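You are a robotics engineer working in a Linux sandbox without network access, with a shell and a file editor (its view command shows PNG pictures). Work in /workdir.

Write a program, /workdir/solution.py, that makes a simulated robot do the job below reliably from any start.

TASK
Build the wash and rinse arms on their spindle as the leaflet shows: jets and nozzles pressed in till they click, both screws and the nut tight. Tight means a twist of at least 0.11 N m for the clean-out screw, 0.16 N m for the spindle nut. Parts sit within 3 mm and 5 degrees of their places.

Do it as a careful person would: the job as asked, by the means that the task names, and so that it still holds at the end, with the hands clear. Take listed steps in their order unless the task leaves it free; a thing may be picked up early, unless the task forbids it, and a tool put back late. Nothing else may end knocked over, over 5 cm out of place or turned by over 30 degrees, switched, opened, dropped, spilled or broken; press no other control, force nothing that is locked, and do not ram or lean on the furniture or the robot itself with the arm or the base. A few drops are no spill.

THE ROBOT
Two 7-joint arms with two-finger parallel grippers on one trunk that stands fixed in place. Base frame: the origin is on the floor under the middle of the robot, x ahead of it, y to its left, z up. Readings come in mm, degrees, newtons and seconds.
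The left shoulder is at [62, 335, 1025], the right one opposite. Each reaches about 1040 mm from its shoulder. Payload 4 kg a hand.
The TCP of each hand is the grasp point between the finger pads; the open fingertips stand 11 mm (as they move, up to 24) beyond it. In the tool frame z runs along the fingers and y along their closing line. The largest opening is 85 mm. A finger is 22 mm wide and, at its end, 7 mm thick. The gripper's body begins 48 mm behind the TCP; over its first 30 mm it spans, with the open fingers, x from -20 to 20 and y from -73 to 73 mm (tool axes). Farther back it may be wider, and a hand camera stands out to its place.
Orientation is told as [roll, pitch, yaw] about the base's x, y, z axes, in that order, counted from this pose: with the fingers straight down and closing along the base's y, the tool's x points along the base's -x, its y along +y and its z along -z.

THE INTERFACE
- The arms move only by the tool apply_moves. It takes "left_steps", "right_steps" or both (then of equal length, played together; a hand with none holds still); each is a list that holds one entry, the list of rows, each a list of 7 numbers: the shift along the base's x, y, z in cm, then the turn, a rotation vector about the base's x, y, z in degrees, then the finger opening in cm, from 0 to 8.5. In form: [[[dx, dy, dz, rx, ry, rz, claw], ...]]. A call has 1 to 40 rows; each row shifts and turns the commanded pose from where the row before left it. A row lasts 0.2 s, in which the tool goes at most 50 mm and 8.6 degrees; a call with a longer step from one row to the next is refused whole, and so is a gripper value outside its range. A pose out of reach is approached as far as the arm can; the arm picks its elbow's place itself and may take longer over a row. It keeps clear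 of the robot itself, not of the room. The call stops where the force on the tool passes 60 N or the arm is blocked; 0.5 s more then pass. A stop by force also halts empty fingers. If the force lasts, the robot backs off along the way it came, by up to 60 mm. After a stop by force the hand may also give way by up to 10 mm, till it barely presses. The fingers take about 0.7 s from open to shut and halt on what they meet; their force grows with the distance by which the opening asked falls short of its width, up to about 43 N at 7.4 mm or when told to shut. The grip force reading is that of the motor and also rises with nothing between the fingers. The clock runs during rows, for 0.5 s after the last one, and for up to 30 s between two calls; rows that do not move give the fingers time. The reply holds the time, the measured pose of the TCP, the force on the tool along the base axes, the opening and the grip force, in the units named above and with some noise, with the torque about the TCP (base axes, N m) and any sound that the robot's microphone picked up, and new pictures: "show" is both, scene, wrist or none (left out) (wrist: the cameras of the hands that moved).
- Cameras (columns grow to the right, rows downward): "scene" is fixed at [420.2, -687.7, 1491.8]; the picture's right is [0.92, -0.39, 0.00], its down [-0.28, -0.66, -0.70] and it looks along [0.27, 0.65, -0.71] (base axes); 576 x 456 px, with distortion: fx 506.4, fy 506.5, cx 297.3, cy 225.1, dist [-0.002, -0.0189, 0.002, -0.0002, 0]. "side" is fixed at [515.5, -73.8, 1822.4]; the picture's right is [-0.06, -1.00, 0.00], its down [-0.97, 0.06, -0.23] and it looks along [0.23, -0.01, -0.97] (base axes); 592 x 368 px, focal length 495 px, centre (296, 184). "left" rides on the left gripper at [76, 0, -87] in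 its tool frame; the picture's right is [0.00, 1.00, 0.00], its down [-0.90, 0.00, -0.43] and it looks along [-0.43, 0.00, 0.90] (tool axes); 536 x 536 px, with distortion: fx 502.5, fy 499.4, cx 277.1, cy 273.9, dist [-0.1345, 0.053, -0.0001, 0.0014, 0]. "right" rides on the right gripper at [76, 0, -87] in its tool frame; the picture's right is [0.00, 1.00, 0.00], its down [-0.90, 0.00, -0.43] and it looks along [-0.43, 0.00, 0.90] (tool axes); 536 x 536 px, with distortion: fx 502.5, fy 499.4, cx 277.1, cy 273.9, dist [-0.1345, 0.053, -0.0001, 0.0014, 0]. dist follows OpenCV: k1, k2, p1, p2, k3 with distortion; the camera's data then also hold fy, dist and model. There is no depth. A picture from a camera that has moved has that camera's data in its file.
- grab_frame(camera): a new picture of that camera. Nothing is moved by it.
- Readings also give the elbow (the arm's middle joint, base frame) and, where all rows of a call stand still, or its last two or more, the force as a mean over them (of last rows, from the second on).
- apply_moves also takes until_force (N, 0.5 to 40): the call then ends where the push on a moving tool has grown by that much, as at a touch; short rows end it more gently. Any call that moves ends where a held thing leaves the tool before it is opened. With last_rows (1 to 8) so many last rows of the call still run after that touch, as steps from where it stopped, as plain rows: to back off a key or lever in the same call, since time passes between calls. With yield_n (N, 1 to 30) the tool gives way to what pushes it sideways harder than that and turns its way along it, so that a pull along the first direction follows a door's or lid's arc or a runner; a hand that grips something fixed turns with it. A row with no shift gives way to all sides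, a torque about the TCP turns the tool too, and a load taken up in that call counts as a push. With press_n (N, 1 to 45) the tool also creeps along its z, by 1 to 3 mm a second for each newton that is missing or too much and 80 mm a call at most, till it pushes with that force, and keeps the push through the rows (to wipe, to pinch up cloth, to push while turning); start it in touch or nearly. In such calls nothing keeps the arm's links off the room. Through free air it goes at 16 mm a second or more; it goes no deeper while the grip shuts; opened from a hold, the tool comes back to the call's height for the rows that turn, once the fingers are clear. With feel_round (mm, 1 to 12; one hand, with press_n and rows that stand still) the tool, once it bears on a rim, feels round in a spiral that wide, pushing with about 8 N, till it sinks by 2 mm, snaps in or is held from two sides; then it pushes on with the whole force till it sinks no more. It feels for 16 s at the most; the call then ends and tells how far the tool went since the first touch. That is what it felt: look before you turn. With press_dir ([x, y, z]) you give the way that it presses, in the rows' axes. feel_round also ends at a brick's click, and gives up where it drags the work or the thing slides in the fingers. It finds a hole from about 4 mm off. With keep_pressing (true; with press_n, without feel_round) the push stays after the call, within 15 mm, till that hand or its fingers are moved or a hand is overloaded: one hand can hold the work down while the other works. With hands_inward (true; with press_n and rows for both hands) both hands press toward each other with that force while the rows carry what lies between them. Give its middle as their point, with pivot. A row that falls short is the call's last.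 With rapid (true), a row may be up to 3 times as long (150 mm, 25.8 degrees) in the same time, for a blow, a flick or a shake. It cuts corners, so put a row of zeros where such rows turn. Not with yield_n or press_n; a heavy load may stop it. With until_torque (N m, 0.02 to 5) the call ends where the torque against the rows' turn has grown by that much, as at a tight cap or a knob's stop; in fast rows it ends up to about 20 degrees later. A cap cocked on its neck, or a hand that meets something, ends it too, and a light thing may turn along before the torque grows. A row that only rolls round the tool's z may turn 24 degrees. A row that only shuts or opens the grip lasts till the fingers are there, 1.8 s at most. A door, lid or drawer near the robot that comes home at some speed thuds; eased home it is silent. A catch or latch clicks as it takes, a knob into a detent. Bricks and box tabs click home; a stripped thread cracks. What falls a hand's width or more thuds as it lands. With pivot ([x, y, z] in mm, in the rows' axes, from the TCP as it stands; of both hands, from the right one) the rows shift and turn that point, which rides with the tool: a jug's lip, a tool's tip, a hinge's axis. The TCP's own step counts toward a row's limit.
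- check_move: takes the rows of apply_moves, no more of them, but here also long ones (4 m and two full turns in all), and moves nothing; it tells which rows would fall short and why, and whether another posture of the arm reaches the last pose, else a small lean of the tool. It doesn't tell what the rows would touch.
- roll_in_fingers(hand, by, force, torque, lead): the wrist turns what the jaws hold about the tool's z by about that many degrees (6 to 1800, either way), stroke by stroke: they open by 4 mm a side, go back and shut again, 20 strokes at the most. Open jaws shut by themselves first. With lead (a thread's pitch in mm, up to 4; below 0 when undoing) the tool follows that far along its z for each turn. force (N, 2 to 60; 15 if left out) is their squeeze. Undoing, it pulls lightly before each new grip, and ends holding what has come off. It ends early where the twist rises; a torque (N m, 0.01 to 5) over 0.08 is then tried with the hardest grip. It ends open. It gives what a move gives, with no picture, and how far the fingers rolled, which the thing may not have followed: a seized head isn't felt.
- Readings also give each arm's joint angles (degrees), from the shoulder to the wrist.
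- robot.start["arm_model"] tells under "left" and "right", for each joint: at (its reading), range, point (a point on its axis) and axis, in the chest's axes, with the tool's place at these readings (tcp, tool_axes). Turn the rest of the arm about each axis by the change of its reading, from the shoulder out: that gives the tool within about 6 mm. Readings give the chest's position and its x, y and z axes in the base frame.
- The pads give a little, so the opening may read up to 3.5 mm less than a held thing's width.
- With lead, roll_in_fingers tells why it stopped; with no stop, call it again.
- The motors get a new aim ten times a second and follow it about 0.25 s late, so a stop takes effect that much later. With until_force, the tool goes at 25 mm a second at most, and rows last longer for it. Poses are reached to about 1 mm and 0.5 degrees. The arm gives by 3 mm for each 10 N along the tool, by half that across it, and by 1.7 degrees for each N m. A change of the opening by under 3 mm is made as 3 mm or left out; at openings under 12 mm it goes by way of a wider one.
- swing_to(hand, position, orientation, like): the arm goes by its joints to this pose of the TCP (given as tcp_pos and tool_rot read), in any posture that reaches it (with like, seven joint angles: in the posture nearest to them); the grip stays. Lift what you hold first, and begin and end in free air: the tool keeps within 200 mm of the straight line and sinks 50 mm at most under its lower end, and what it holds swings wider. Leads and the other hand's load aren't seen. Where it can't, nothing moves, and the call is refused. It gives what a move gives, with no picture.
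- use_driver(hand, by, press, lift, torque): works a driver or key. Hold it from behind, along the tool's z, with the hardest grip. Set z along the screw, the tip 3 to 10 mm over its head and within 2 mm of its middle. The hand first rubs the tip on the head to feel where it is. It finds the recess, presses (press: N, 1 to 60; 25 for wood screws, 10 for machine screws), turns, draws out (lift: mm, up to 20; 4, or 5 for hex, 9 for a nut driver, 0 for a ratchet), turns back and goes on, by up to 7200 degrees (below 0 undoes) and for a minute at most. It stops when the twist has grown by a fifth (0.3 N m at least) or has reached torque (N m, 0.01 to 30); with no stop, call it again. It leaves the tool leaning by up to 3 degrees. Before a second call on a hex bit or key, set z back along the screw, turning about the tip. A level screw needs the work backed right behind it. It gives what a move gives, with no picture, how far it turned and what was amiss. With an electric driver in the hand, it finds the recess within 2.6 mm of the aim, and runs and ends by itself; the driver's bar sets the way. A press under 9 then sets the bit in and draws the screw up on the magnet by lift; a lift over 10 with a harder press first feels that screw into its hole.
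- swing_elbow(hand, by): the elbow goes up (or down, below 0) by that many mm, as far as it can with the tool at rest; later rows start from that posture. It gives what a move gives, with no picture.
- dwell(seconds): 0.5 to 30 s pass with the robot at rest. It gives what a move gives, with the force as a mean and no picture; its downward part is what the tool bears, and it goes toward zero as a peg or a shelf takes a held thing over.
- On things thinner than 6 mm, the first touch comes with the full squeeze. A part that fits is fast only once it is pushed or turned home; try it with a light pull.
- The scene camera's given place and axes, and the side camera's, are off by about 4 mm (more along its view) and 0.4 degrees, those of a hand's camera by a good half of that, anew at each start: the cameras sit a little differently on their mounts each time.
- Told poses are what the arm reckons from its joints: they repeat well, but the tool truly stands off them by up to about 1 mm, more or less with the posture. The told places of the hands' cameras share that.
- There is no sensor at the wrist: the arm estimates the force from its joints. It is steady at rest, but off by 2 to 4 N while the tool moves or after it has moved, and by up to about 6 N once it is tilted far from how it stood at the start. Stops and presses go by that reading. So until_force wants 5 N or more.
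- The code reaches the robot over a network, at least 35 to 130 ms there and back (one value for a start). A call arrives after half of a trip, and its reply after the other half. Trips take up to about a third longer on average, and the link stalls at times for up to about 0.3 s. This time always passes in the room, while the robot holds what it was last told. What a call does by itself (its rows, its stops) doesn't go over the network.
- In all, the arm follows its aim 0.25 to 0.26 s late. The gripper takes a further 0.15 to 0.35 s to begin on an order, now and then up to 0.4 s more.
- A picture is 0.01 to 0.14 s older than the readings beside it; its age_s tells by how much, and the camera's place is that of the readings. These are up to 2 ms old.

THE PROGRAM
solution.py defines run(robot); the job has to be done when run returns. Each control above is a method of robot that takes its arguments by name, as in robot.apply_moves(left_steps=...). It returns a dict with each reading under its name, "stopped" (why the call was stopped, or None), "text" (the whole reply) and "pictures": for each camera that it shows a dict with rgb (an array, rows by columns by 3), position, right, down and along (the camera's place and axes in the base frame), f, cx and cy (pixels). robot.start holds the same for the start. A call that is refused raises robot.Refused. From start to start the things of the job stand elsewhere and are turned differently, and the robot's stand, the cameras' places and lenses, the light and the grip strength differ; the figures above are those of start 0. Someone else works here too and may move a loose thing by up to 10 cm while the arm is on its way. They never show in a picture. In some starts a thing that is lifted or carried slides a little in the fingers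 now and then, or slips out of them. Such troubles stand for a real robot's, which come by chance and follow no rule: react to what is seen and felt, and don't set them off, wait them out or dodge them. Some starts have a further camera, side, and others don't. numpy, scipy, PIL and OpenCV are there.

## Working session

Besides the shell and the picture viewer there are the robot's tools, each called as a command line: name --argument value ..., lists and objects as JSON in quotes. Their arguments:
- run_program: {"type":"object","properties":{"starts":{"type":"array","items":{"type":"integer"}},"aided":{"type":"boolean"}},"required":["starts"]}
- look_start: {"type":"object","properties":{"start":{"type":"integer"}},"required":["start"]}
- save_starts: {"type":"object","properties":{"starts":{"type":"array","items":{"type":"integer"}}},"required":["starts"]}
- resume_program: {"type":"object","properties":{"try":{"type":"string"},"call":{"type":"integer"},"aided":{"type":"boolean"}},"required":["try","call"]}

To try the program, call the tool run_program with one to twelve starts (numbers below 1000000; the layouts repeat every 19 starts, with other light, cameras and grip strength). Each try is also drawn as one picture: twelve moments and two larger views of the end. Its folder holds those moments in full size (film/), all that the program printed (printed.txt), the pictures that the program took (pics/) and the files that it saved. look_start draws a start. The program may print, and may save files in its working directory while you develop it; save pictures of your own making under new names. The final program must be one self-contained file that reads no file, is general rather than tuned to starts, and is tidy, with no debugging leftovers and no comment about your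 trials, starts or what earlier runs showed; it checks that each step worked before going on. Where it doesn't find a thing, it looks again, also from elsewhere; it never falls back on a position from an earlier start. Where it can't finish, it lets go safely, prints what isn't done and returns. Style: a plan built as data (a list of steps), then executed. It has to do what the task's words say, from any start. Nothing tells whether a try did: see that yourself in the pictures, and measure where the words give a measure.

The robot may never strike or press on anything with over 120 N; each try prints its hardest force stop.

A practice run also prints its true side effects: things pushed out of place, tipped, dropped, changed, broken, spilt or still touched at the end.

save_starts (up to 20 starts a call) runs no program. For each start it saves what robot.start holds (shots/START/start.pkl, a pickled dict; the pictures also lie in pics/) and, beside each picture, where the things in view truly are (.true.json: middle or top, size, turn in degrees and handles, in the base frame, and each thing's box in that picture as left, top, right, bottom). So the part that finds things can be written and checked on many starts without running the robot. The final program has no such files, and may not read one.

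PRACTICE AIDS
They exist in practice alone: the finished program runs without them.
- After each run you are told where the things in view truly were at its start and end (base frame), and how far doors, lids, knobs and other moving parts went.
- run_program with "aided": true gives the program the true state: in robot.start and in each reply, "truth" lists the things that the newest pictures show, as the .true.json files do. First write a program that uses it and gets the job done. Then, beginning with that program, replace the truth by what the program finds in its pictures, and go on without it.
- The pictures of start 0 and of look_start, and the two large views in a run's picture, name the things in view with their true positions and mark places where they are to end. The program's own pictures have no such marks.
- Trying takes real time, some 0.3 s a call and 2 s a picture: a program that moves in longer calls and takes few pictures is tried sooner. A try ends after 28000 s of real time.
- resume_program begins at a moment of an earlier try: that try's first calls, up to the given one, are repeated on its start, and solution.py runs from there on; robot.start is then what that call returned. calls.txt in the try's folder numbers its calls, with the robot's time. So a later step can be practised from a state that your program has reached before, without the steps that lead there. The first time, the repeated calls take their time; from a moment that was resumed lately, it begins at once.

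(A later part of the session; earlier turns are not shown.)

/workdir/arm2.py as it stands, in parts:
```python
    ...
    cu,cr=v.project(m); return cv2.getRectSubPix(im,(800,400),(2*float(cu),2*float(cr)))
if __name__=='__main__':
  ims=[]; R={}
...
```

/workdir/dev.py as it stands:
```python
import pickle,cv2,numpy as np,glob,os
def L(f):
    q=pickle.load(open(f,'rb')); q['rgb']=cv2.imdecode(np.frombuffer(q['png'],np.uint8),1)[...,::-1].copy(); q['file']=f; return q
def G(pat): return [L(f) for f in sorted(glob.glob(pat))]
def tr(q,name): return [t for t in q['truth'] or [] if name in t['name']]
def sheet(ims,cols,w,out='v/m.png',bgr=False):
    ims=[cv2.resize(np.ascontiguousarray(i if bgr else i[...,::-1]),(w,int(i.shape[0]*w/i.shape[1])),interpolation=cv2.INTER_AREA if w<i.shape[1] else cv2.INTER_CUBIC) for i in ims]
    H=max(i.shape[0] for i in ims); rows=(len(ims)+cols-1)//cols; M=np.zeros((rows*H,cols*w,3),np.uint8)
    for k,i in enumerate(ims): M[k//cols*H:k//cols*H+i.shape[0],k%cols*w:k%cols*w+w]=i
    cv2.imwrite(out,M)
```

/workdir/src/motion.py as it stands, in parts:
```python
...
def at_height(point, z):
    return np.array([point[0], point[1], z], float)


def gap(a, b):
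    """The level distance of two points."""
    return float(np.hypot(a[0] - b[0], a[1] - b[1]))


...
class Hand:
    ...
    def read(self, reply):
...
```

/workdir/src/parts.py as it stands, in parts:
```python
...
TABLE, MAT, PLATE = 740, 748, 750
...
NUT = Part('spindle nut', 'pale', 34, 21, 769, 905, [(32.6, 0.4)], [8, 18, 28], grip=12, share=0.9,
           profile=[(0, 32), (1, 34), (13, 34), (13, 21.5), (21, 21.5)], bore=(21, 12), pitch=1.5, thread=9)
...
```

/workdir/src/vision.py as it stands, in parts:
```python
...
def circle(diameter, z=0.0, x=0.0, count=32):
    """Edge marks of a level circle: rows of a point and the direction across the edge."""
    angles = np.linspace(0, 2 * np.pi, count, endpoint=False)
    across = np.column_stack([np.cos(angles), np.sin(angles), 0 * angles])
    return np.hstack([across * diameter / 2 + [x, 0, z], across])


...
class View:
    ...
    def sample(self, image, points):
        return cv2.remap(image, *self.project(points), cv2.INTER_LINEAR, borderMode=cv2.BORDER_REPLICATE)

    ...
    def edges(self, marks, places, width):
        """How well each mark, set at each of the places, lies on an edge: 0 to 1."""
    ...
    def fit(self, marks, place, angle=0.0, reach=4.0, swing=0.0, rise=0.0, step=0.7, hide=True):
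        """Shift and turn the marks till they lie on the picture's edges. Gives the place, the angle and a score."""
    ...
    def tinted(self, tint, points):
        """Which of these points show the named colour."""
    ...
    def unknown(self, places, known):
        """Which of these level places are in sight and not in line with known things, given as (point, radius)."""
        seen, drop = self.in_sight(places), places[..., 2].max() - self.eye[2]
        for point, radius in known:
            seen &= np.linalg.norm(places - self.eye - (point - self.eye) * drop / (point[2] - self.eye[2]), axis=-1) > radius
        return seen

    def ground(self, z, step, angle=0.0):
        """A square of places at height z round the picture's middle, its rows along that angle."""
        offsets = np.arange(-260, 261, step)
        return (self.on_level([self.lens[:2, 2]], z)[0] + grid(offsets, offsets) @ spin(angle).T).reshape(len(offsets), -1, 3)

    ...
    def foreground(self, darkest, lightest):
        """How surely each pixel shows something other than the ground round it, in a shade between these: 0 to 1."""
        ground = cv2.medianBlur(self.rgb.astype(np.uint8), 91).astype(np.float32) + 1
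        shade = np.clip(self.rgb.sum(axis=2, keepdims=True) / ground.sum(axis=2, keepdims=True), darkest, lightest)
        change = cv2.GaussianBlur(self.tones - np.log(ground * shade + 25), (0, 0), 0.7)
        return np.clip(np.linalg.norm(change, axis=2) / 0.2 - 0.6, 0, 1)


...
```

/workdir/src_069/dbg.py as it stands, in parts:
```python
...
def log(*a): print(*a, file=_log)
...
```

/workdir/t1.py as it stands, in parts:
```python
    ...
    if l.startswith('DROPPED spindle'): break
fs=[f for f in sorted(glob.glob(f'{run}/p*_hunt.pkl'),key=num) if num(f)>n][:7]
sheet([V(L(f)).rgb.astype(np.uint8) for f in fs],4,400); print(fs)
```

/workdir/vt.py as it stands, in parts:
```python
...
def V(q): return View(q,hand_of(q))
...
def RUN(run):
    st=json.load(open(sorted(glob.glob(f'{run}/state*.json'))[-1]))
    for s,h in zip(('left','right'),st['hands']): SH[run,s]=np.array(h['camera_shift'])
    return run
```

run_program --starts '[356,357,358,359,360]' --aided true

```text
start 356: the program ran to its end; ended at 800 s after 480 calls; force stops 0; side effects: none; picture: runs/071_start356/film.png
truly, at the start (base frame, mm): spindle stand middle [734.0, -98.0, 820.0], turned -74.0 degrees; thrust washer middle [695.0, 391.0, 752.0], turned -105.0 degrees; bearing bush middle [680.0, 335.0, 765.0], turned -105.0 degrees; wash arm middle [814.0, 242.0, 764.0], turned -105.0 degrees; arm spacer middle [666.0, 283.0, 759.0], turned -105.0 degrees; rinse arm middle [743.0, 261.0, 760.0], turned -105.0 degrees; top washer middle [651.0, 230.0, 752.0], turned -105.0 degrees; clean-out screw middle [786.0, -427.0, 765.0], turned -93.0 degrees; clean-out screw middle [722.0, -424.0, 765.0], turned -93.0 degrees; wash jet middle [795.0, -273.0,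 759.0], turned -93.0 degrees; wash jet middle [792.0, -323.0, 759.0], turned -93.0 degrees; wash jet middle [789.0, -372.0, 759.0], turned -93.0 degrees; wash jet middle [730.0, -269.0, 759.0], turned -93.0 degrees; wash jet middle [727.0, -319.0, 759.0], turned -93.0 degrees; wash jet middle [725.0, -369.0, 759.0], turned -93.0 degrees; rinse nozzle middle [665.0, -266.0, 758.0], turned -93.0 degrees
truly, at the end (base frame, mm): spindle stand middle [734.0, -98.0, 820.0], turned -74.0 degrees; thrust washer middle [695.0, 391.0, 752.0], turned -142.0 degrees; bearing bush middle [680.0, 335.0, 765.0], turned -105.0 degrees; wash arm middle [814.0, 242.0, 764.0], turned -105.0 degrees; arm spacer middle [666.0, 283.0, 759.0], turned -105.0 degrees; rinse arm middle [743.0, 261.0, 760.0], turned -105.0 degrees; top washer middle [651.0, 230.0, 752.0], turned -105.0 degrees; clean-out screw middle [786.0, -427.0, 765.0], turned -93.0 degrees; clean-out screw middle [721.0, -423.0, 765.0], turned -94.0 degrees; wash jet middle [795.0, -273.0, 759.0], turned -93.0 degrees; wash jet middle [792.0, -323.0, 759.0], turned -93.0 degrees; wash jet middle [789.0, -373.0, 759.0], turned -93.0 degrees; wash jet middle [730.0, -269.0, 759.0], turned -93.0 degrees; wash jet middle [727.0, -319.0, 759.0], turned 35.0 degrees; wash jet middle [724.0, -369.0, 759.0], turned -93.0 degrees; rinse nozzle middle [665.0, -266.0, 758.0], turned -93.0 degrees
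ok wash jet
ok clean-out screw
ok rinse nozzle
ok spindle nut
ok thrust washer

start 357: the program ran to its end; ended at 1160 s after 689 calls; force stops 0; side effects: none; picture: runs/071_start357/film.png
truly, at the start (base frame, mm): spindle stand middle [765.0, -54.0, 820.0], turned -99.0 degrees; thrust washer middle [621.0, 369.0, 752.0], turned -88.0 degrees; bearing bush middle [623.0, 311.0, 765.0], turned -88.0 degrees; wash arm middle [779.0, 262.0, 764.0], turned -88.0 degrees; arm spacer middle [625.0, 257.0, 759.0], turned -88.0 degrees; rinse arm middle [705.0, 260.0, 760.0], turned -88.0 degrees; top washer middle [627.0, 203.0, 752.0], turned -88.0 degrees; clean-out screw middle [790.0, -420.0, 765.0], turned -90.0 degrees; clean-out screw middle [725.0, -420.0, 765.0], turned -90.0 degrees; wash jet middle [790.0, -265.0, 759.0], turned -90.0 degrees; wash jet middle [790.0, -315.0, 759.0], turned -90.0 degrees; wash jet middle [790.0, -365.0, 759.0], turned -90.0 degrees; wash jet middle [725.0, -265.0, 759.0], turned -90.0 degrees; wash jet middle [725.0, -315.0, 759.0], turned -90.0 degrees; wash jet middle [725.0, -365.0, 759.0], turned -90.0 degrees; rinse nozzle middle [660.0, -265.0, 758.0], turned -90.0 degrees
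truly, at the end (base frame, mm): spindle stand middle [765.0, -54.0, 820.0], turned -99.0 degrees; thrust washer middle [621.0, 369.0, 752.0], turned -88.0 degrees; bearing bush middle [622.0, 311.0, 765.0], turned -146.0 degrees; wash arm middle [779.0, 262.0, 764.0], turned -88.0 degrees; arm spacer middle [625.0, 257.0, 759.0], turned -88.0 degrees; rinse arm middle [705.0, 260.0, 760.0], turned -88.0 degrees; top washer middle [627.0, 203.0, 752.0], turned -88.0 degrees; clean-out screw middle [790.0, -420.0, 765.0], turned -90.0 degrees; clean-out screw middle [725.0, -420.0, 765.0], turned -102.0 degrees; wash jet middle [790.0, -265.0, 759.0], turned -90.0 degrees; wash jet middle [790.0, -315.0, 759.0], turned -90.0 degrees; wash jet middle [790.0, -365.0, 759.0], turned -90.0 degrees; wash jet middle [725.0, -265.0, 759.0], turned -90.0 degrees; wash jet middle [725.0, -315.0, 759.0], turned 170.0 degrees; wash jet middle [725.0, -365.0, 759.0], turned -90.0 degrees; rinse nozzle middle [660.0, -265.0, 758.0], turned -90.0 degrees
ok wash jet
ok clean-out screw
ok rinse nozzle
FAILED spindle nut the spindle nut is not where it was seen
ok bearing bush

start 358: the program ran to its end; ended at 4598 s after 2486 calls; force stops 0; side effects: wash arms nozzle is still touched; picture: runs/071_start358/film.png
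truly, at the start (base frame, mm): spindle stand middle [733.0, -50.0, 820.0], turned -109.0 degrees; thrust washer middle [627.0, 379.0, 752.0], turned -86.0 degrees; bearing bush middle [631.0, 321.0, 765.0], turned -86.0 degrees; wash arm middle [788.0, 277.0, 764.0], turned -86.0 degrees; arm spacer middle [634.0, 267.0, 759.0], turned -86.0 degrees; rinse arm middle [714.0, 272.0, 760.0], turned -86.0 degrees; top washer middle [638.0, 213.0, 752.0], turned -86.0 degrees; clean-out screw middle [790.0, -420.0, 765.0], turned -90.0 degrees; clean-out screw middle [725.0, -420.0, 765.0], turned -90.0 degrees; wash jet middle [790.0, -265.0, 759.0], turned -90.0 degrees; wash jet middle [790.0, -315.0, 759.0], turned -90.0 degrees; wash jet middle [790.0, -365.0, 759.0], turned -90.0 degrees; wash jet middle [725.0, -265.0, 759.0], turned -90.0 degrees; wash jet middle [725.0, -315.0, 759.0], turned -90.0 degrees; wash jet middle [725.0, -365.0, 759.0], turned -90.0 degrees; rinse nozzle middle [660.0, -265.0, 758.0], turned -90.0 degrees
truly, at the end (base frame, mm): spindle stand middle [733.0, -50.0, 820.0], turned -109.0 degrees; thrust washer middle [627.0, 377.0, 752.0], turned -86.0 degrees; bearing bush middle [630.0, 321.0, 765.0], turned -75.0 degrees; wash arm middle [788.0, 275.0, 764.0], turned -86.0 degrees; arm spacer middle [634.0, 266.0, 759.0], turned -86.0 degrees; rinse arm middle [714.0, 271.0, 760.0], turned -86.0 degrees; top washer middle [638.0, 212.0, 752.0], turned -86.0 degrees; clean-out screw middle [790.0, -420.0, 765.0], turned -90.0 degrees; clean-out screw middle [724.0, -420.0, 765.0], turned -123.0 degrees; wash jet middle [790.0, -265.0, 759.0], turned -90.0 degrees; wash jet middle [790.0, -315.0, 759.0], turned -90.0 degrees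; wash jet middle [790.0, -365.0, 759.0], turned -90.0 degrees; wash jet middle [725.0, -265.0, 759.0], turned -90.0 degrees; wash jet middle [725.0, -315.0, 759.0], turned 79.0 degrees; wash jet middle [725.0, -365.0, 759.0], turned -90.0 degrees; rinse nozzle middle [660.0, -265.0, 758.0], turned -90.0 degrees
ok wash jet
ok clean-out screw
FAILED rinse nozzle the right hand did not get through (out of reach)
FAILED spindle nut the spindle nut is not to be found
ok bearing bush

start 359: the program ran to its end; ended at 3824 s after 2163 calls; force stops 0; side effects: none; picture: runs/071_start359/film.png
truly, at the start (base frame, mm): spindle stand middle [749.0, -112.0, 820.0], turned -81.0 degrees; thrust washer middle [686.0, 386.0, 752.0], turned -108.0 degrees; bearing bush middle [668.0, 331.0, 765.0], turned -108.0 degrees; wash arm middle [798.0, 232.0, 764.0], turned -108.0 degrees; arm spacer middle [652.0, 280.0, 759.0], turned -108.0 degrees; rinse arm middle [728.0, 255.0, 760.0], turned -108.0 degrees; top washer middle [635.0, 229.0, 752.0], turned -108.0 degrees; clean-out screw middle [790.0, -420.0, 765.0], turned -90.0 degrees; clean-out screw middle [725.0, -420.0, 765.0], turned -90.0 degrees; wash jet middle [790.0, -265.0, 759.0], turned -90.0 degrees; wash jet middle [790.0, -315.0, 759.0], turned -90.0 degrees; wash jet middle [790.0, -365.0, 759.0], turned -90.0 degrees; wash jet middle [725.0, -265.0, 759.0], turned -90.0 degrees; wash jet middle [725.0, -315.0, 759.0], turned -90.0 degrees; wash jet middle [725.0, -365.0, 759.0], turned -90.0 degrees; rinse nozzle middle [660.0, -265.0, 758.0], turned -90.0 degrees
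truly, at the end (base frame, mm): spindle stand middle [749.0, -112.0, 820.0], turned -81.0 degrees; thrust washer middle [687.0, 386.0, 752.0], turned -154.0 degrees; bearing bush middle [668.0, 331.0, 765.0], turned -108.0 degrees; wash arm middle [798.0, 232.0, 764.0], turned -108.0 degrees; arm spacer middle [652.0, 280.0, 759.0], turned -108.0 degrees; rinse arm middle [728.0, 255.0, 760.0], turned -108.0 degrees; top washer middle [635.0, 229.0, 752.0], turned -108.0 degrees; clean-out screw middle [790.0, -420.0, 765.0], turned -90.0 degrees; clean-out screw middle [725.0, -420.0, 765.0], turned -101.0 degrees; wash jet middle [790.0, -265.0, 759.0], turned -90.0 degrees; wash jet middle [790.0, -315.0, 759.0], turned -90.0 degrees; wash jet middle [790.0, -365.0, 759.0], turned -90.0 degrees; wash jet middle [725.0, -265.0, 759.0], turned -90.0 degrees; wash jet middle [724.0, -315.0, 759.0], turned -52.0 degrees; wash jet middle [725.0, -365.0, 759.0], turned -90.0 degrees; rinse nozzle middle [660.0, -265.0, 758.0], turned -90.0 degrees
ok wash jet
ok clean-out screw
ok rinse nozzle
FAILED spindle nut the spindle nut is not to be found
ok thrust washer

start 360: the program ran to its end; ended at 840 s after 506 calls; force stops 0; side effects: none; picture: runs/071_start360/film.png
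truly, at the start (base frame, mm): spindle stand middle [714.0, -90.0, 820.0], turned -82.0 degrees; thrust washer middle [747.0, 393.0, 752.0], turned -117.0 degrees; bearing bush middle [721.0, 342.0, 765.0], turned -117.0 degrees; wash arm middle [835.0, 224.0, 764.0], turned -117.0 degrees; arm spacer middle [697.0, 293.0, 759.0], turned -117.0 degrees; rinse arm middle [769.0, 257.0, 760.0], turned -117.0 degrees; top washer middle [673.0, 245.0, 752.0], turned -117.0 degrees; clean-out screw middle [790.0, -420.0, 765.0], turned -90.0 degrees; clean-out screw middle [725.0, -420.0, 765.0], turned -90.0 degrees; wash jet middle [790.0, -265.0, 759.0], turned -90.0 degrees; wash jet middle [790.0, -315.0, 759.0], turned -90.0 degrees; wash jet middle [790.0, -365.0, 759.0], turned -90.0 degrees; wash jet middle [725.0, -265.0, 759.0], turned -90.0 degrees; wash jet middle [725.0, -315.0, 759.0], turned -90.0 degrees; wash jet middle [725.0, -365.0, 759.0], turned -90.0 degrees; rinse nozzle middle [660.0, -265.0, 758.0], turned -90.0 degrees
truly, at the end (base frame, mm): spindle stand middle [714.0, -90.0, 820.0], turned -82.0 degrees; thrust washer middle [747.0, 393.0, 752.0], turned -117.0 degrees; bearing bush middle [722.0, 342.0, 765.0], turned -150.0 degrees; wash arm middle [835.0, 224.0, 764.0], turned -117.0 degrees; arm spacer middle [697.0, 293.0, 759.0], turned -117.0 degrees; rinse arm middle [769.0, 257.0, 760.0], turned -117.0 degrees; top washer middle [673.0, 245.0, 752.0], turned -117.0 degrees; clean-out screw middle [790.0, -420.0, 765.0], turned -90.0 degrees; clean-out screw middle [725.0, -420.0, 765.0], turned -108.0 degrees; wash jet middle [790.0, -265.0, 759.0], turned -90.0 degrees; wash jet middle [790.0, -315.0, 759.0], turned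 -90.0 degrees; wash jet middle [790.0, -365.0, 759.0], turned -90.0 degrees; wash jet middle [725.0, -265.0, 759.0], turned -90.0 degrees; wash jet middle [725.0, -316.0, 759.0], turned -100.0 degrees; wash jet middle [725.0, -365.0, 759.0], turned -90.0 degrees; rinse nozzle middle [660.0, -265.0, 758.0], turned -90.0 degrees
ok wash jet
ok clean-out screw
ok rinse nozzle
ok spindle nut
ok bearing bush
```

```bash
cd /workdir; for r in runs/07[01]*; do echo "## $r"; grep -hE "^(DROPPED|TROUBLE|locate|set down|STOPPED|RECOVERED)" $r/log.txt | awk '/^locate/ && $NF<0.14 {next} {print}' | cut -c1-110; done
```

```text
## runs/070_start414
locate wash jet [653.  96. 754.] [653.8 101.7 747.2] [ 0.31 -0.95 -0.  ] 0.4
set down [ 580. -345.  740.] [[-0.81, -0.5, -0.3], [-0.47, 0.87, -0.17], [0.34, 0.0, -0.94]] 0.520251667288675
locate wash jet [ 581. -344.  754.] [ 581.  -343.9  747.5] [ 0.87  0.48 -0.04] 0.37
set down [ 680. -505.  740.] [[0.5, 0.0, 0.87], [0.0, -1.0, 0.0], [0.87, 0.0, -0.5]] -0.673393051425137
locate wash jet [ 681. -506.  754.] [ 681.3 -506.1  753.2] [ 0.   -0.04 -1.  ] 0.41
## runs/071_start356
DROPPED wash jet [ 687. -134.  785.]
locate wash jet [ 684. -144.  754.] [ 683.3 -146.3  759.9] [0.61 0.79 0.06] 0.37
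set down [ 670. -505.  740.] [[0.5, 0.0, 0.87], [0.0, -1.0, 0.0], [0.87, 0.0, -0.5]] 0.2540226993097576
locate wash jet [ 671. -505.  754.] [ 670.2 -505.5  754.2] [ 0.  0. -1.] 0.4
RECOVERED wash jet
DROPPED clean-out screw [ 680. -135.  797.]
locate clean-out screw [ 623. -184.  759.] [ 625.1 -183.6  751.5] [-0.77 -0.64  0.04] 0.27
set down [ 580. -345.  740.] [[-0.75, -0.5, -0.43], [-0.43, 0.87, -0.25], [0.5, 0.0, -0.87]] 0.815446243419728
locate clean-out screw [ 579. -344.  759.] [ 579.9 -345.1  751.1] [0.86 0.49 0.09] 0.26
set down [ 670. -505.  740.] [[0.57, 0.0, 0.82], [0.0, -1.0, 0.0], [0.82, 0.0, -0.57]] -0.009268409246374176
locate clean-out screw [ 671. -507.  759.] [ 671.2 -505.4  760.1] [-0.03 -0.04 -1.  ] 0.4
RECOVERED clean-out screw
DROPPED rinse nozzle [ 666. -145.  784.]
locate rinse nozzle [ 649. -167.  753.] [ 648.9 -167.6  746.6] [0.73 0.68 0.09] 0.36
TROUBLE the rinse nozzle does not sit in the fingers
locate rinse nozzle [ 627. -121.  753.] [ 627.8 -120.5  745.9] [0.16 0.98 0.08] 0.33
set down [ 670. -505.  740.] [[0.5, 0.0, 0.87], [0.0, -1.0, 0.0], [0.87, 0.0, -0.5]] 0.5084187332385
locate rinse nozzle [ 670. -505.  753.] [ 670.7 -506.   751.3] [-0.02 -0.07 -1.  ] 0.42
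RECOVERED rinse nozzle
DROPPED spindle nut [664. -71. 785.]
locate spindle nut [672. -74. 763.] [678.5 -75.8 767.3] [ 0.  0. -1.] 0.43
RECOVERED spindle nut
DROPPED thrust washer [659. -78. 773.]
locate thrust washer [645. -84. 767.] [647.4 -85.1 750.8] [ 0.33  0.11 -0.94] 0.48
set down [660.  85. 740.] [[0.99, 0.0, 0.17], [0.0, -1.0, 0.0], [0.17, 0.0, -0.99]] 0.3415692358510114
locate thrust washer [660.  90. 767.] [660.3  84.9 744.5] [ 0.01  0.04 -1.  ] 0.51
RECOVERED thrust washer
## runs/071_start357
DROPPED wash jet [ 701. -126.  785.]
locate wash jet [ 667. -224.  754.] [ 667.2 -226.   747.5] [ 0.94 -0.35  0.02] 0.36
TROUBLE the wash jet does not go between the fingers
locate wash jet [ 668. -226.  754.] [ 667.1 -225.9  747.8] [ 0.94 -0.35  0.02] 0.36
TROUBLE the wash jet does not go between the fingers
locate wash jet [ 668. -226.  754.] [ 667.2 -225.9  747.4] [ 0.94 -0.35  0.02] 0.37
set down [ 580. -345.  740.] [[-0.75, -0.5, -0.43], [-0.43, 0.87, -0.25], [0.5, 0.0, -0.87]] -3.05742615872793
locate wash jet [ 580. -344.  754.] [ 580.1 -342.8  747.5] [ 0.54 -0.84  0.02] 0.36
set down [ 670. -505.  740.] [[0.5, 0.0, 0.87], [0.0, -1.0, 0.0], [0.87, 0.0, -0.5]] -0.27057014768490717
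locate wash jet [ 671. -505.  754.] [ 671.6 -505.7  753.7] [ 0.  0. -1.] 0.39
RECOVERED wash jet
DROPPED clean-out screw [705. -58. 797.]
locate clean-out screw [642. -64. 759.] [639.1 -63.2 751.9] [-1.   -0.07  0.  ] 0.23
set down [ 580. -345.  740.] [[-0.75, -0.5, -0.43], [-0.43, 0.87, -0.25], [0.5, 0.0, -0.87]] 0.338281185054142
locate clean-out screw [ 581. -347.  759.] [ 582.8 -347.6  750.9] [0.86 0.49 0.13] 0.28
set down [ 670. -505.  740.] [[0.57, 0.0, 0.82], [0.0, -1.0, 0.0], [0.82, 0.0, -0.57]] 0.3749625846834306
locate clean-out screw [ 670. -507.  759.] [ 671.3 -506.   760.1] [-0.01 -0.08 -1.  ] 0.4
RECOVERED clean-out screw
DROPPED rinse nozzle [686. -73. 784.]
locate rinse nozzle [650. -87. 753.] [651.7 -86.6 746.6] [-0.96 -0.28 -0.04] 0.35
set down [ 670. -505.  740.] [[-0.85, -0.5, -0.15], [-0.49, 0.87, -0.09], [0.17, 0.0, -0.98]] -0.1004694023732
locate rinse nozzle [ 670. -502.  753.] [ 670.2 -502.3  746.4] [0.86 0.51 0.04] 0.32
set down [ 670. -185.  740.] [[0.64, 0.0, 0.77], [0.0, -1.0, 0.0], [0.77, 0.0, -0.64]] 0.6966484281031171
locate rinse nozzle [ 671. -185.  753.] [ 670.5 -185.1  752.1] [ 0.02  0.   -1.  ] 0.48
RECOVERED rinse nozzle
DROPPED spindle nut [693. -48. 785.]
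locate spindle nut [702. -33. 763.] [689.  -32.2 756.9] [ 0.24 -0.09 -0.97] 0.3
set down [790. 445. 740.] [[0.97, 0.0, 0.26], [0.0, -1.0, 0.0], [0.26, 0.0, -0.97]] 0.5676097090209851
locate spindle nut [785. 448. 763.] [788.9 445.7 755.3] [-0.    0.04 -1.  ] 0.22
TROUBLE the spindle nut is not where it was seen
locate spindle nut [785. 448. 763.] [788.6 445.8 755.5] [-0.    0.04 -1.  ] 0.21
TROUBLE the spindle nut is not where it was seen
locate spindle nut [785. 448. 763.] [788.9 445.5 755.1] [-0.02 -0.   -1.  ] 0.23
TROUBLE the spindle nut is not where it was seen
locate spindle nut [785. 448. 763.] [789.1 445.5 754.4] [ 0.04 -0.04 -1.  ] 0.24
TROUBLE the spindle nut is not where it was seen
locate spindle nut [785. 448. 763.] [789.  445.5 755.1] [-0.02 -0.   -1.  ] 0.21
TROUBLE the spindle nut is not where it was seen
locate spindle nut [785. 448. 763.] [788.9 445.8 754.8] [-0.    0.04 -1.  ] 0.2
TROUBLE the spindle nut is not where it was seen
locate spindle nut [786. 448. 763.] [789.1 445.5 754.9] [ 0.03  0.01 -1.  ] 0.25
TROUBLE the spindle nut is not where it was seen
locate spindle nut [785. 449. 763.] [789.  445.4 754.6] [-0.02 -0.04 -1.  ] 0.23
TROUBLE the spindle nut is not where it was seen
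locate spindle nut [786. 447. 763.] [788.7 445.7 755.3] [ 0.02 -0.02 -1.  ] 0.21
TROUBLE the spindle nut is not where it was seen
locate spindle nut [785. 449. 763.] [789.  445.8 754.8] [ 0.04  0.   -1.  ] 0.25
TROUBLE the spindle nut is not where it was seen
STOPPED the spindle nut is not where it was seen
DROPPED bearing bush [716.  18. 798.]
locate bearing bush [739.  -7. 758.] [729.5  -0.8 768.4] [ 0.  0. -1.] 0.58
RECOVERED bearing bush
## runs/071_start358
DROPPED wash jet [665. -42. 785.]
locate wash jet [638. -37. 754.] [637.4 -36.5 747.3] [1.   0.09 0.04] 0.4
set down [ 670. -505.  740.] [[0.5, 0.0, 0.87], [0.0, -1.0, 0.0], [0.87, 0.0, -0.5]] 0.5290754590117785
locate wash jet [ 672. -504.  754.] [ 671.5 -504.   753.3] [ 0.  0. -1.] 0.41
RECOVERED wash jet
DROPPED clean-out screw [665. -56. 797.]
locate clean-out screw [599. -60. 759.] [600.4 -59.3 751.5] [0. 0. 1.] 0.45
set down [ 580. -345.  740.] [[-0.0, -1.0, -0.0], [-0.5, 0.0, -0.87], [0.87, 0.0, -0.5]] -0.08459726557282465
locate clean-out screw [ 576. -344.  759.] [ 578.2 -344.6  749.4] [-0.01  0.99  0.16] 0.24
set down [ 670. -505.  740.] [[0.51, 0.0, 0.86], [0.0, -1.0, 0.0], [0.86, 0.0, -0.51]] 0.7195561559908583
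locate clean-out screw [ 670. -506.  759.] [ 669.9 -504.9  759. ] [-0.01 -0.08 -1.  ] 0.42
RECOVERED clean-out screw
DROPPED rinse nozzle [653. -95. 784.]
locate rinse nozzle [ 574. -112.  753.] [ 574.7 -111.6  746.5] [-0.05 -0.07  1.  ] 0.45
TROUBLE the right hand did not get through (out of reach)
TROUBLE the right hand did not get through (out of reach)
TROUBLE the right hand did not get through (out of reach)
TROUBLE the right hand did not get through (out of reach)
TROUBLE the right hand did not get through (out of reach)
TROUBLE the right hand did not get through (out of reach)
TROUBLE the right hand did not get through (out of reach)
TROUBLE the right hand did not get through (out of reach)
TROUBLE the right hand did not get through (out of reach)
TROUBLE the right hand did not get through (out of reach)
STOPPED the right hand did not get through (out of reach)
DROPPED spindle nut [659. -37. 785.]
TROUBLE the spindle nut is not to be found
TROUBLE the spindle nut is not to be found
TROUBLE the spindle nut is not to be found
TROUBLE the spindle nut is not to be found
TROUBLE the spindle nut is not to be found
TROUBLE the spindle nut is not to be found
TROUBLE the spindle nut is not to be found
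TROUBLE the spindle nut is not to be found
TROUBLE the spindle nut is not to be found
TROUBLE the spindle nut is not to be found
STOPPED the spindle nut is not to be found
DROPPED bearing bush [676.  -7. 798.]
locate bearing bush [668.   5. 758.] [668.2   6.8 755.4] [-0.62  0.67 -0.4 ] 0.39
TROUBLE the bearing bush does not go between the fingers
locate bearing bush [668.   6. 758.] [668.1   7.8 756.1] [-0.64  0.66 -0.4 ] 0.38
TROUBLE the bearing bush does not go between the fingers
locate bearing bush [668.   7. 758.] [669.    7.5 754.9] [-0.6   0.66 -0.44] 0.37
set down [570. 145. 740.] [[-0.72, -0.5, -0.48], [-0.41, 0.87, -0.28], [0.56, 0.0, -0.83]] -1.4962508320687693
locate bearing bush [569. 144. 758.] [568.8 143.6 750.6] [ 0.88  0.48 -0.  ] 0.43
set down [780. 445. 740.] [[0.5, 0.0, 0.87], [0.0, -1.0, 0.0], [0.87, 0.0, -0.5]] 0.19228977011403003
locate bearing bush [783. 445. 758.] [780.6 445.5 756.8] [-0.01  0.09 -1.  ] 0.3
RECOVERED bearing bush
## runs/071_start359
DROPPED wash jet [ 681. -177.  785.]
locate wash jet [ 650. -222.  754.] [ 649.3 -221.3  753.3] [ 0.  0. -1.] 0.44
RECOVERED wash jet
DROPPED clean-out screw [ 680. -170.  797.]
locate clean-out screw [ 609. -207.  759.] [ 610.5 -205.1  751.3] [0. 0. 1.] 0.45
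set down [ 670. -505.  740.] [[-0.0, -1.0, -0.0], [-0.5, 0.0, -0.87], [0.87, 0.0, -0.5]] 0.12837692475829954
locate clean-out screw [ 669. -506.  759.] [ 670.9 -505.8  750.6] [-0.01  0.99  0.16] 0.24
set down [ 570. -285.  740.] [[0.5, 0.5, 0.71], [0.29, -0.87, 0.41], [0.82, 0.0, -0.57]] -0.3708236287326372
locate clean-out screw [ 571. -290.  759.] [ 571.8 -283.7  759.6] [-0.04 -0.   -1.  ] 0.46
RECOVERED clean-out screw
DROPPED rinse nozzle [ 700. -153.  784.]
locate rinse nozzle [ 652. -162.  753.] [ 652.1 -161.9  746. ] [-0.38  0.91  0.13] 0.37
set down [ 670. -505.  740.] [[0.5, 0.0, 0.87], [0.0, -1.0, 0.0], [0.87, 0.0, -0.5]] 0.25231281257867977
locate rinse nozzle [ 672. -504.  753.] [ 671.1 -504.   751.9] [-0.03 -0.04 -1.  ] 0.47
RECOVERED rinse nozzle
DROPPED spindle nut [705. -33. 785.]
TROUBLE the spindle nut is not to be found
TROUBLE the spindle nut is not to be found
TROUBLE the spindle nut is not to be found
TROUBLE the spindle nut is not to be found
TROUBLE the spindle nut is not to be found
TROUBLE the spindle nut is not to be found
TROUBLE the spindle nut is not to be found
TROUBLE the spindle nut is not to be found
TROUBLE the spindle nut is not to be found
TROUBLE the spindle nut is not to be found
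STOPPED the spindle nut is not to be found
DROPPED thrust washer [668. -54. 773.]
locate thrust washer [663. -55. 767.] [665.1 -55.8 752.6] [ 0.4   0.11 -0.91] 0.48
set down [660.  75. 740.] [[1.0, 0.0, 0.01], [0.0, -1.0, 0.0], [0.01, 0.0, -1.0]] 1.675650842001346
locate thrust washer [658.  79. 767.] [659.5  75.1 744.8] [-0.03  0.   -1.  ] 0.49
RECOVERED thrust washer
## runs/071_start360
DROPPED wash jet [ 663. -115.  785.]
locate wash jet [ 584. -156.  754.] [ 583.8 -156.9  746.6] [0. 0. 1.] 0.4
set down [ 580. -345.  740.] [[-0.0, -1.0, -0.0], [-0.5, 0.0, -0.87], [0.87, 0.0, -0.5]] 0.4188491085763495
locate wash jet [ 585. -340.  754.] [ 585.  -342.3  746.6] [0.04 1.   0.  ] 0.39
set down [ 670. -505.  740.] [[0.5, 0.0, 0.87], [0.0, -1.0, 0.0], [0.87, 0.0, -0.5]] 0.5668629915111296
locate wash jet [ 670. -505.  754.] [ 670.2 -504.6  752.9] [ 0.  0. -1.] 0.47
RECOVERED wash jet
DROPPED clean-out screw [652. -78. 797.]
locate clean-out screw [598. -66. 759.] [602. -65. 751.] [0. 0. 1.] 0.4
set down [ 670. -505.  740.] [[-0.0, -1.0, -0.0], [-0.5, 0.0, -0.87], [0.87, 0.0, -0.5]] 0.7698697667422039
locate clean-out screw [ 669. -504.  759.] [ 672.6 -506.1  750.4] [-0.01  0.99  0.16] 0.31
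set down [ 580. -345.  740.] [[0.5, 0.5, 0.71], [0.29, -0.87, 0.41], [0.82, 0.0, -0.57]] -0.2835425500469455
locate clean-out screw [ 567. -348.  759.] [ 578.8 -344.6  759.7] [-0.12 -0.01 -0.99] 0.4
RECOVERED clean-out screw
DROPPED rinse nozzle [ 664. -145.  784.]
locate rinse nozzle [ 609. -179.  753.] [ 610.  -178.7  745.4] [-0.79  0.59  0.15] 0.41
set down [ 670. -505.  740.] [[0.5, 0.0, 0.87], [0.0, -1.0, 0.0], [0.87, 0.0, -0.5]] 0.6855166462787565
locate rinse nozzle [ 669. -506.  753.] [ 668.7 -506.   750.6] [-0.04 -0.07 -1.  ] 0.44
RECOVERED rinse nozzle
DROPPED spindle nut [653.  -4. 785.]
locate spindle nut [644.  53. 763.] [650.   51.1 747. ] [0. 0. 1.] 0.34
set down [570. 365. 740.] [[-0.29, 0.87, -0.41], [0.5, 0.5, 0.71], [0.82, 0.0, -0.57]] -0.29198737894103033
locate spindle nut [571. 357. 763.] [573.5 356.5 755.5] [ 0.39 -0.7  -0.59] 0.23
set down [670.  95. 740.] [[1.0, 0.0, 0.03], [0.0, -1.0, 0.0], [0.03, 0.0, -1.0]] 0.49646812776961724
locate spindle nut [666.  98. 763.] [671.9  94.9 752.1] [ 0.   -0.04 -1.  ] 0.29
RECOVERED spindle nut
DROPPED bearing bush [639. -37. 798.]
locate bearing bush [659. -52. 758.] [653.6 -51.5 767.8] [-0.02 -0.04 -1.  ] 0.38
RECOVERED bearing bush
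```

```bash
cd /workdir && awk '/^locate rinse nozzle/{f=1} f' runs/071_start358/log.txt | cut -c1-330 | head -22; echo ....; awk '/^locate spindle nut \[785/{f=1} f' runs/071_start357/log.txt | cut -c1-200 | head -9; python - <<'EOF'
from vt import *
import re
num=lambda f:int(os.path.basename(f)[1:].split('_')[0])
def after(run,marker,k):
    lines=open(run+'/log.txt').read().split('\n'); i=[j for j,l in enumerate(lines) if l.startswith(marker)][0]
    n=int([l for l in lines[:i] if re.match(r' \d+ [lr] ',l)][-1].split()[0])
    return [f for f in sorted(glob.glob(run+'/p*.pkl'),key=num) if num(f)>n][:k]
fs=after('runs/071_start357','locate spindle nut [785',2)+after('runs/071_start358','DROPPED spindle nut',1)+after('runs/071_start359','DROPPED spindle nut',1)
print(fs)
ims=[cv2.resize(L(f)['rgb'],(400,400),interpolation=cv2.INTER_AREA) for f in fs]
cv2.imwrite('v/m.png',np.hstack(ims)[...,::-1])
EOF
```

```text
locate rinse nozzle [ 574. -112.  753.] [ 574.7 -111.6  746.5] [-0.05 -0.07  1.  ] 0.45
    TRUE rinse nozzle [660.0, -265.0, 758.0] -90.0 0 [748.0, 768.0]
 258 r 6  [599.6, -345.3, 1030.2] [0.0, 35.2, 179.8] F[0.4, 0.9, -2.3] Tz-0.22 w85.1 t448.3/528  
 259 r 1  [599.6, -344.8, 1029.9] [0.1, 35.2, 180.0] F[0.3, 0.9, -2.0] Tz-0.23 w85.1 t449.1/529  
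ways 365 [[670.0, -505.0], [730.0, -495.0], [790.0, -505.0], [650.0, -185.0], [580.0, -345.0], [570.0, -405.0], [570.0, -285.0]] [(np.float64(14.5), 14, 171, -30, 60, -90), (np.float64(14.6), 14, 156, -30, 60, -90), (np.float64(14.6), 14, -174, -5, 60, -115), (np.float64(14.6), 14, 171, -5, 60, -115), (np.float64(14.6), 14, -159
 261 r swin {'position': [562.5, -121.8, 990.0], 'orientation': [-0.0, -30.0, 170.7]} [560.7, -123.2, 990.1] [-1.2, -28.5, 171.0] F[1.7, 1.6, -2.1] Tz0.12 w85.1 t455.2/535  
CHECK [13.9, 57.8, -5.8, 30.2, -9.8, 116.9, -29.9] every row is in reach
 263 r 5  [588.9, -113.3, 827.5] [0.5, -30.1, 170.5] F[2.6, -0.6, -1.1] Tz-0.14 w22.0 t457.1/537  
hold [-3.5  0.  23.7]
 264 r 3  [588.9, -114.2, 796.6] [0.5, -30.1, 170.4] F[2.5, 1.3, -1.9] Tz0.18 w22.0 t458.2/537  
 265 r 8 {'until_force': 9} [589.9, -114.2, 767.7] [-0.1, -30.2, 170.7] F[0.7, 0.1, -0.6] Tz0.24 w22.0 t460.4/539  
 266 r 1  [590.0, -114.1, 767.9] [-0.1, -30.2, 170.7] F[1.0, 0.1, -0.6] Tz0.24 w14.0 t461.5/540  
 267 r 6  [589.0, -113.9, 812.6] [-0.1, -30.2, 170.8] F[1.6, 0.5, -1.6] Tz-0.06 w14.0 t463.3/542  
    TRUE rinse nozzle [660.0, -265.0, 758.0] -90.0 0 [748.0, 768.0]
 269 r 6  [565.8, -121.0, 969.0] [-0.2, -29.8, 170.7] F[0.6, -0.5, -2.7] Tz-0.19 w14.0 t465.2/545 right hand out of reach, approached as far as the arm can: row 6 (row 6: joint 6 at its end (1 is at the shoulder); shor 
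TROUBLE the right hand did not get through (out of reach)
 270 r 2  [566.5, -120.8, 975.5] [-0.4, -29.3, 170.3] F[1.4, 1.2, -2.4] Tz0.09 w14.0 t466.0/546 right hand out of reach, approached as far as the arm can: row 1 (row 1: joint 6 at its end (1 is at the shoulder); shor 
TROUBLE the right hand did not get through (out of reach)
 271 r 2  [566.7, -121.9, 983.9] [-1.2, -28.5, 170.7] F[1.9, 1.6, -3.4] Tz0.11 w14.0 t466.8/546 right hand out of reach, approached as far as the arm can: row 1 (row 1: joint 6 at its end (1 is at the shoulder); shor 
TROUBLE the right hand did not get through (out of reach)
 272 r 2  [566.7, -122.1, 990.6] [-1.4, -28.2, 170.3] F[1.9, 1.9, -3.5] Tz0.06 w14.0 t467.7/547  
 273 r swin {'position': [600.0, -345.0, 1030.0], 'orientation': [0.0, 35.0, 180.0]} [600.6, -345.2, 1030.0] [0.1, 34.9, 179.9] F[-0.6, 1.7, -2.7] Tz-0.35 w14.0 t473.0/553  
....
locate spindle nut [785. 448. 763.] [788.9 445.7 755.3] [-0.    0.04 -1.  ] 0.22
 475 l 10  [784.7, 445.9, 822.3] [0.4, 34.9, -179.5] F[3.0, 0.7, -0.9] Tz-0.03 w44.0 t833.9/979  
 476 l 1  [784.9, 445.6, 822.8] [0.4, 34.9, -179.5] F[2.3, 0.8, 0.5] Tz-0.03 w44.0 t834.7/979  
near [788.85 445.73 761.  ] 0.0 0.46 0.4
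TROUBLE the spindle nut is not where it was seen
 478 l 6  [784.5, 446.2, 990.8] [0.4, 34.9, -179.5] F[3.6, 0.8, -1.7] Tz-0.11 w44.0 t836.6/981  
 479 l swin {'position': [590.0, 245.0, 1050.0], 'orientation': [0.0, 35.0, 180.0]} [589.8, 244.8, 1049.9] [-0.1, 35.0, 180.0] F[4.1, 1.8, -1.1] Tz-0.11 w44.0 t839.1/983  
 480 l 7  [713.1, 435.2, 1014.8] [0.2, 34.7, -171.5] F[2.5, 0.7, -0.1] Tz-0.11 w85.3 t841.1/984  
 481 l 1  [713.2, 434.8, 1014.9] [0.2, 34.8, -171.6] F[1.8, 0.8, -0.3] Tz-0.15 w85.3 t841.9/985  
['runs/071_start357/p474_l_examine.pkl', 'runs/071_start357/p477_l_near.pkl', 'runs/071_start358/p308_l_hunt.pkl', 'runs/071_start359/p285_l_hunt.pkl']
```

View /workdir/v/m.png

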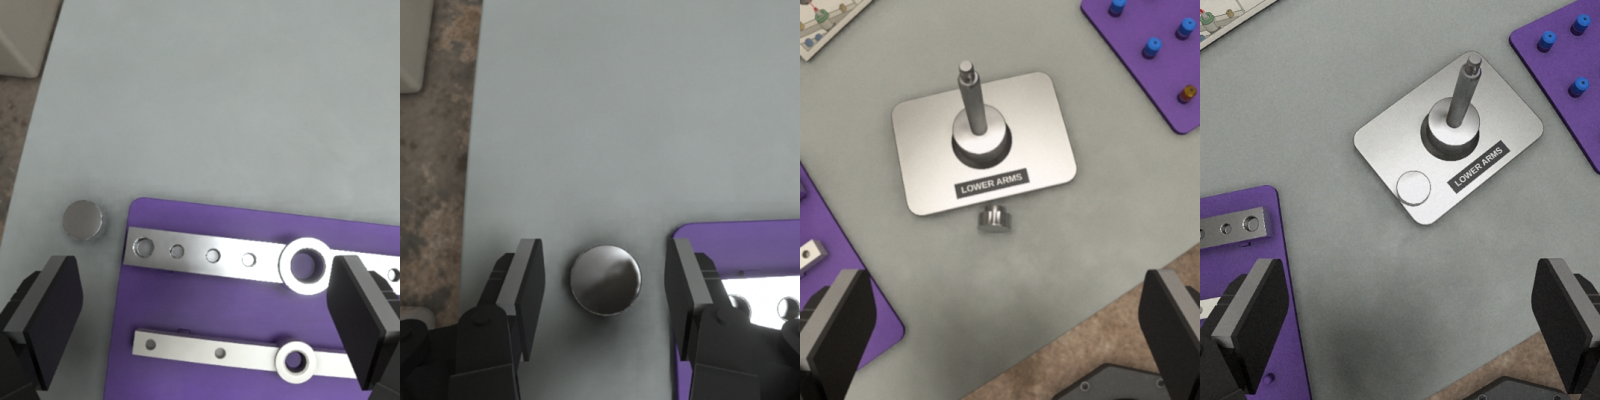

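```bash
cd /workdir && cat > nb.py <<'EOF'
from vt import *
import time,re
num=lambda f:int(os.path.basename(f)[1:].split('_')[0])
def maps(v,known,part=NUT):
    places, size = v.ground(TABLE + 6 + part.diameter / 2, 1.5), part.diameter / 1.5
    unk=v.unknown(places, known); t=v.tinted(part.tint, places); fg=v.sample(v.foreground(1, 1), places)
    out=[]
    for shown in (t*unk*fg, (~v.tinted('purple',places))*unk*fg):
        shown = cv2.morphologyEx(shown*1.0, cv2.MORPH_CLOSE, cv2.getStructuringElement(cv2.MORPH_ELLIPSE, (7, 7)))
        out.append(cv2.GaussianBlur(shown, (0, 0), 0.3 * size) - cv2.GaussianBlur(shown, (0, 0), size))
    e=v.edges(circle(33.4),places.reshape(-1,3),1.2)
    out.append((np.quantile(e,0.25,axis=1).reshape(unk.shape)*unk))
    return places,out
if __name__=='__main__':
  for run,n,true in (('runs/071_start358',308,None),('runs/071_start359',285,None)):
    RUN(run) if glob.glob(run+'/state*') else None
    sp=np.array([733.,-50,900]) if '358' in run else np.array([749.,-112,900])
    known=[(at_height(sp,883),45),(at_height(sp,790),45)]
    for f in [f for f in sorted(glob.glob(run+'/p*_hunt.pkl'),key=num) if num(f)>=n][:4]:
        v=V(L(f)); t0=time.time(); places,ms=maps(v,known); print(f,round(time.time()-t0,1))
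        for name,m,thr in zip(('pale','notpurple','rim'),ms,(0.15,0.15,0.1)):
            pk=(m==cv2.dilate(m,np.ones((34,34))))&(m>thr)
            print('  ',name,[(p[:2].round().astype(int).tolist(),round(float(s),2),round(v.fit(circle(34),p,reach=6.8,step=1.0)[2],2)) for p,s in zip(places[pk],m[pk]) if gap(p,sp)<170])
EOF
python nb.py; echo; for r in runs/05[0-9]_* runs/068_*; do awk '/^=== 31/{f=1} f&&/^near/{print $NF, $(NF-1); exit}' $r/log.txt 2>/dev/null; done | sort -n | head -8; grep -n "log('near'" src/job.py
```

```text
runs/071_start358/p308_l_hunt.pkl 0.5
   pale [([737, -140], 0.23, 0.08), ([652, -101], 0.43, 0.24), ([677, -25], 0.54, 0.31), ([781, 29], 0.16, 0.05), ([698, 38], 0.44, 0.25)]
   notpurple [([737, -140], 0.23, 0.08), ([652, -101], 0.43, 0.24), ([679, -28], 0.54, 0.33), ([781, 29], 0.16, 0.05), ([698, 38], 0.44, 0.25)]
   rim [([676, -25], 0.24, 0.31), ([649, -16], 0.22, 0.24)]
runs/071_start358/p356_l_hunt.pkl 0.4
   pale [([652, -98], 0.47, 0.24), ([677, -25], 0.51, 0.34), ([779, 31], 0.18, 0.05), ([697, 40], 0.47, 0.26)]
   notpurple [([652, -98], 0.47, 0.24), ([680, -31], 0.5, 0.34), ([779, 31], 0.18, 0.05), ([698, 41], 0.47, 0.26)]
   rim [([670, -50], 0.32, 0.29), ([650, -16], 0.25, 0.27), ([680, -11], 0.28, 0.34)]
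runs/071_start358/p368_l_hunt.pkl 0.4
   pale [([756, -138], 0.37, 0.19), ([791, -75], 0.2, 0.06), ([678, -25], 0.56, 0.28), ([804, 11], 0.45, 0.24), ([708, 45], 0.44, 0.14)]
   notpurple [([756, -138], 0.37, 0.19), ([791, -75], 0.2, 0.06), ([677, -22], 0.57, 0.28), ([804, 11], 0.45, 0.24), ([708, 45], 0.44, 0.14)]
   rim [([693, -31], 0.19, 0.32), ([659, -16], 0.3, 0.31)]
runs/071_start358/p389_l_hunt.pkl 0.4
   pale [([786, 33], 0.29, 0.12), ([700, 51], 0.48, 0.21)]
   notpurple [([786, 33], 0.29, 0.12), ([700, 51], 0.48, 0.21)]
   rim []
runs/071_start359/p285_l_hunt.pkl 0.4
   pale [([693, -110], 0.53, 0.34), ([806, -90], 0.2, 0.06), ([684, -42], 0.51, 0.3), ([780, -21], 0.4, 0.16)]
   notpurple [([725, -263], 0.29, 0.21), ([789, -263], 0.31, 0.21), ([695, -113], 0.56, 0.32), ([806, -90], 0.2, 0.06), ([684, -42], 0.51, 0.3), ([780, -21], 0.4, 0.16)]
   rim [([693, -120], 0.16, 0.32), ([713, -48], 0.44, 0.51), ([683, -45], 0.12, 0.3)]
runs/071_start359/p306_l_hunt.pkl 0.4
   pale [([691, -116], 0.53, 0.32), ([687, -41], 0.54, 0.31)]
   notpurple [([694, -125], 0.54, 0.34), ([688, -40], 0.53, 0.31)]
   rim [([691, -124], 0.23, 0.3), ([715, -49], 0.51, 0.57), ([682, -41], 0.25, 0.31)]
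runs/071_start359/p318_l_hunt.pkl 0.4
   pale [([698, -130], 0.41, 0.3), ([809, -96], 0.35, 0.08), ([688, -42], 0.48, 0.3), ([787, -19], 0.43, 0.19)]
   notpurple [([698, -130], 0.41, 0.3), ([809, -96], 0.35, 0.08), ([688, -43], 0.47, 0.3), ([787, -19], 0.43, 0.19)]
   rim [([704, -109], 0.15, 0.32), ([712, -46], 0.37, 0.48)]
runs/071_start359/p339_l_hunt.pkl 0.4
   pale []
   notpurple []
   rim []

1.0 0.48
1.0 0.57
1.0 0.58
151:        log('near', place.round(2), round(angle, 1), round(score, 2), view.tinted(part.tint, place + part.face).mean())  #D
```

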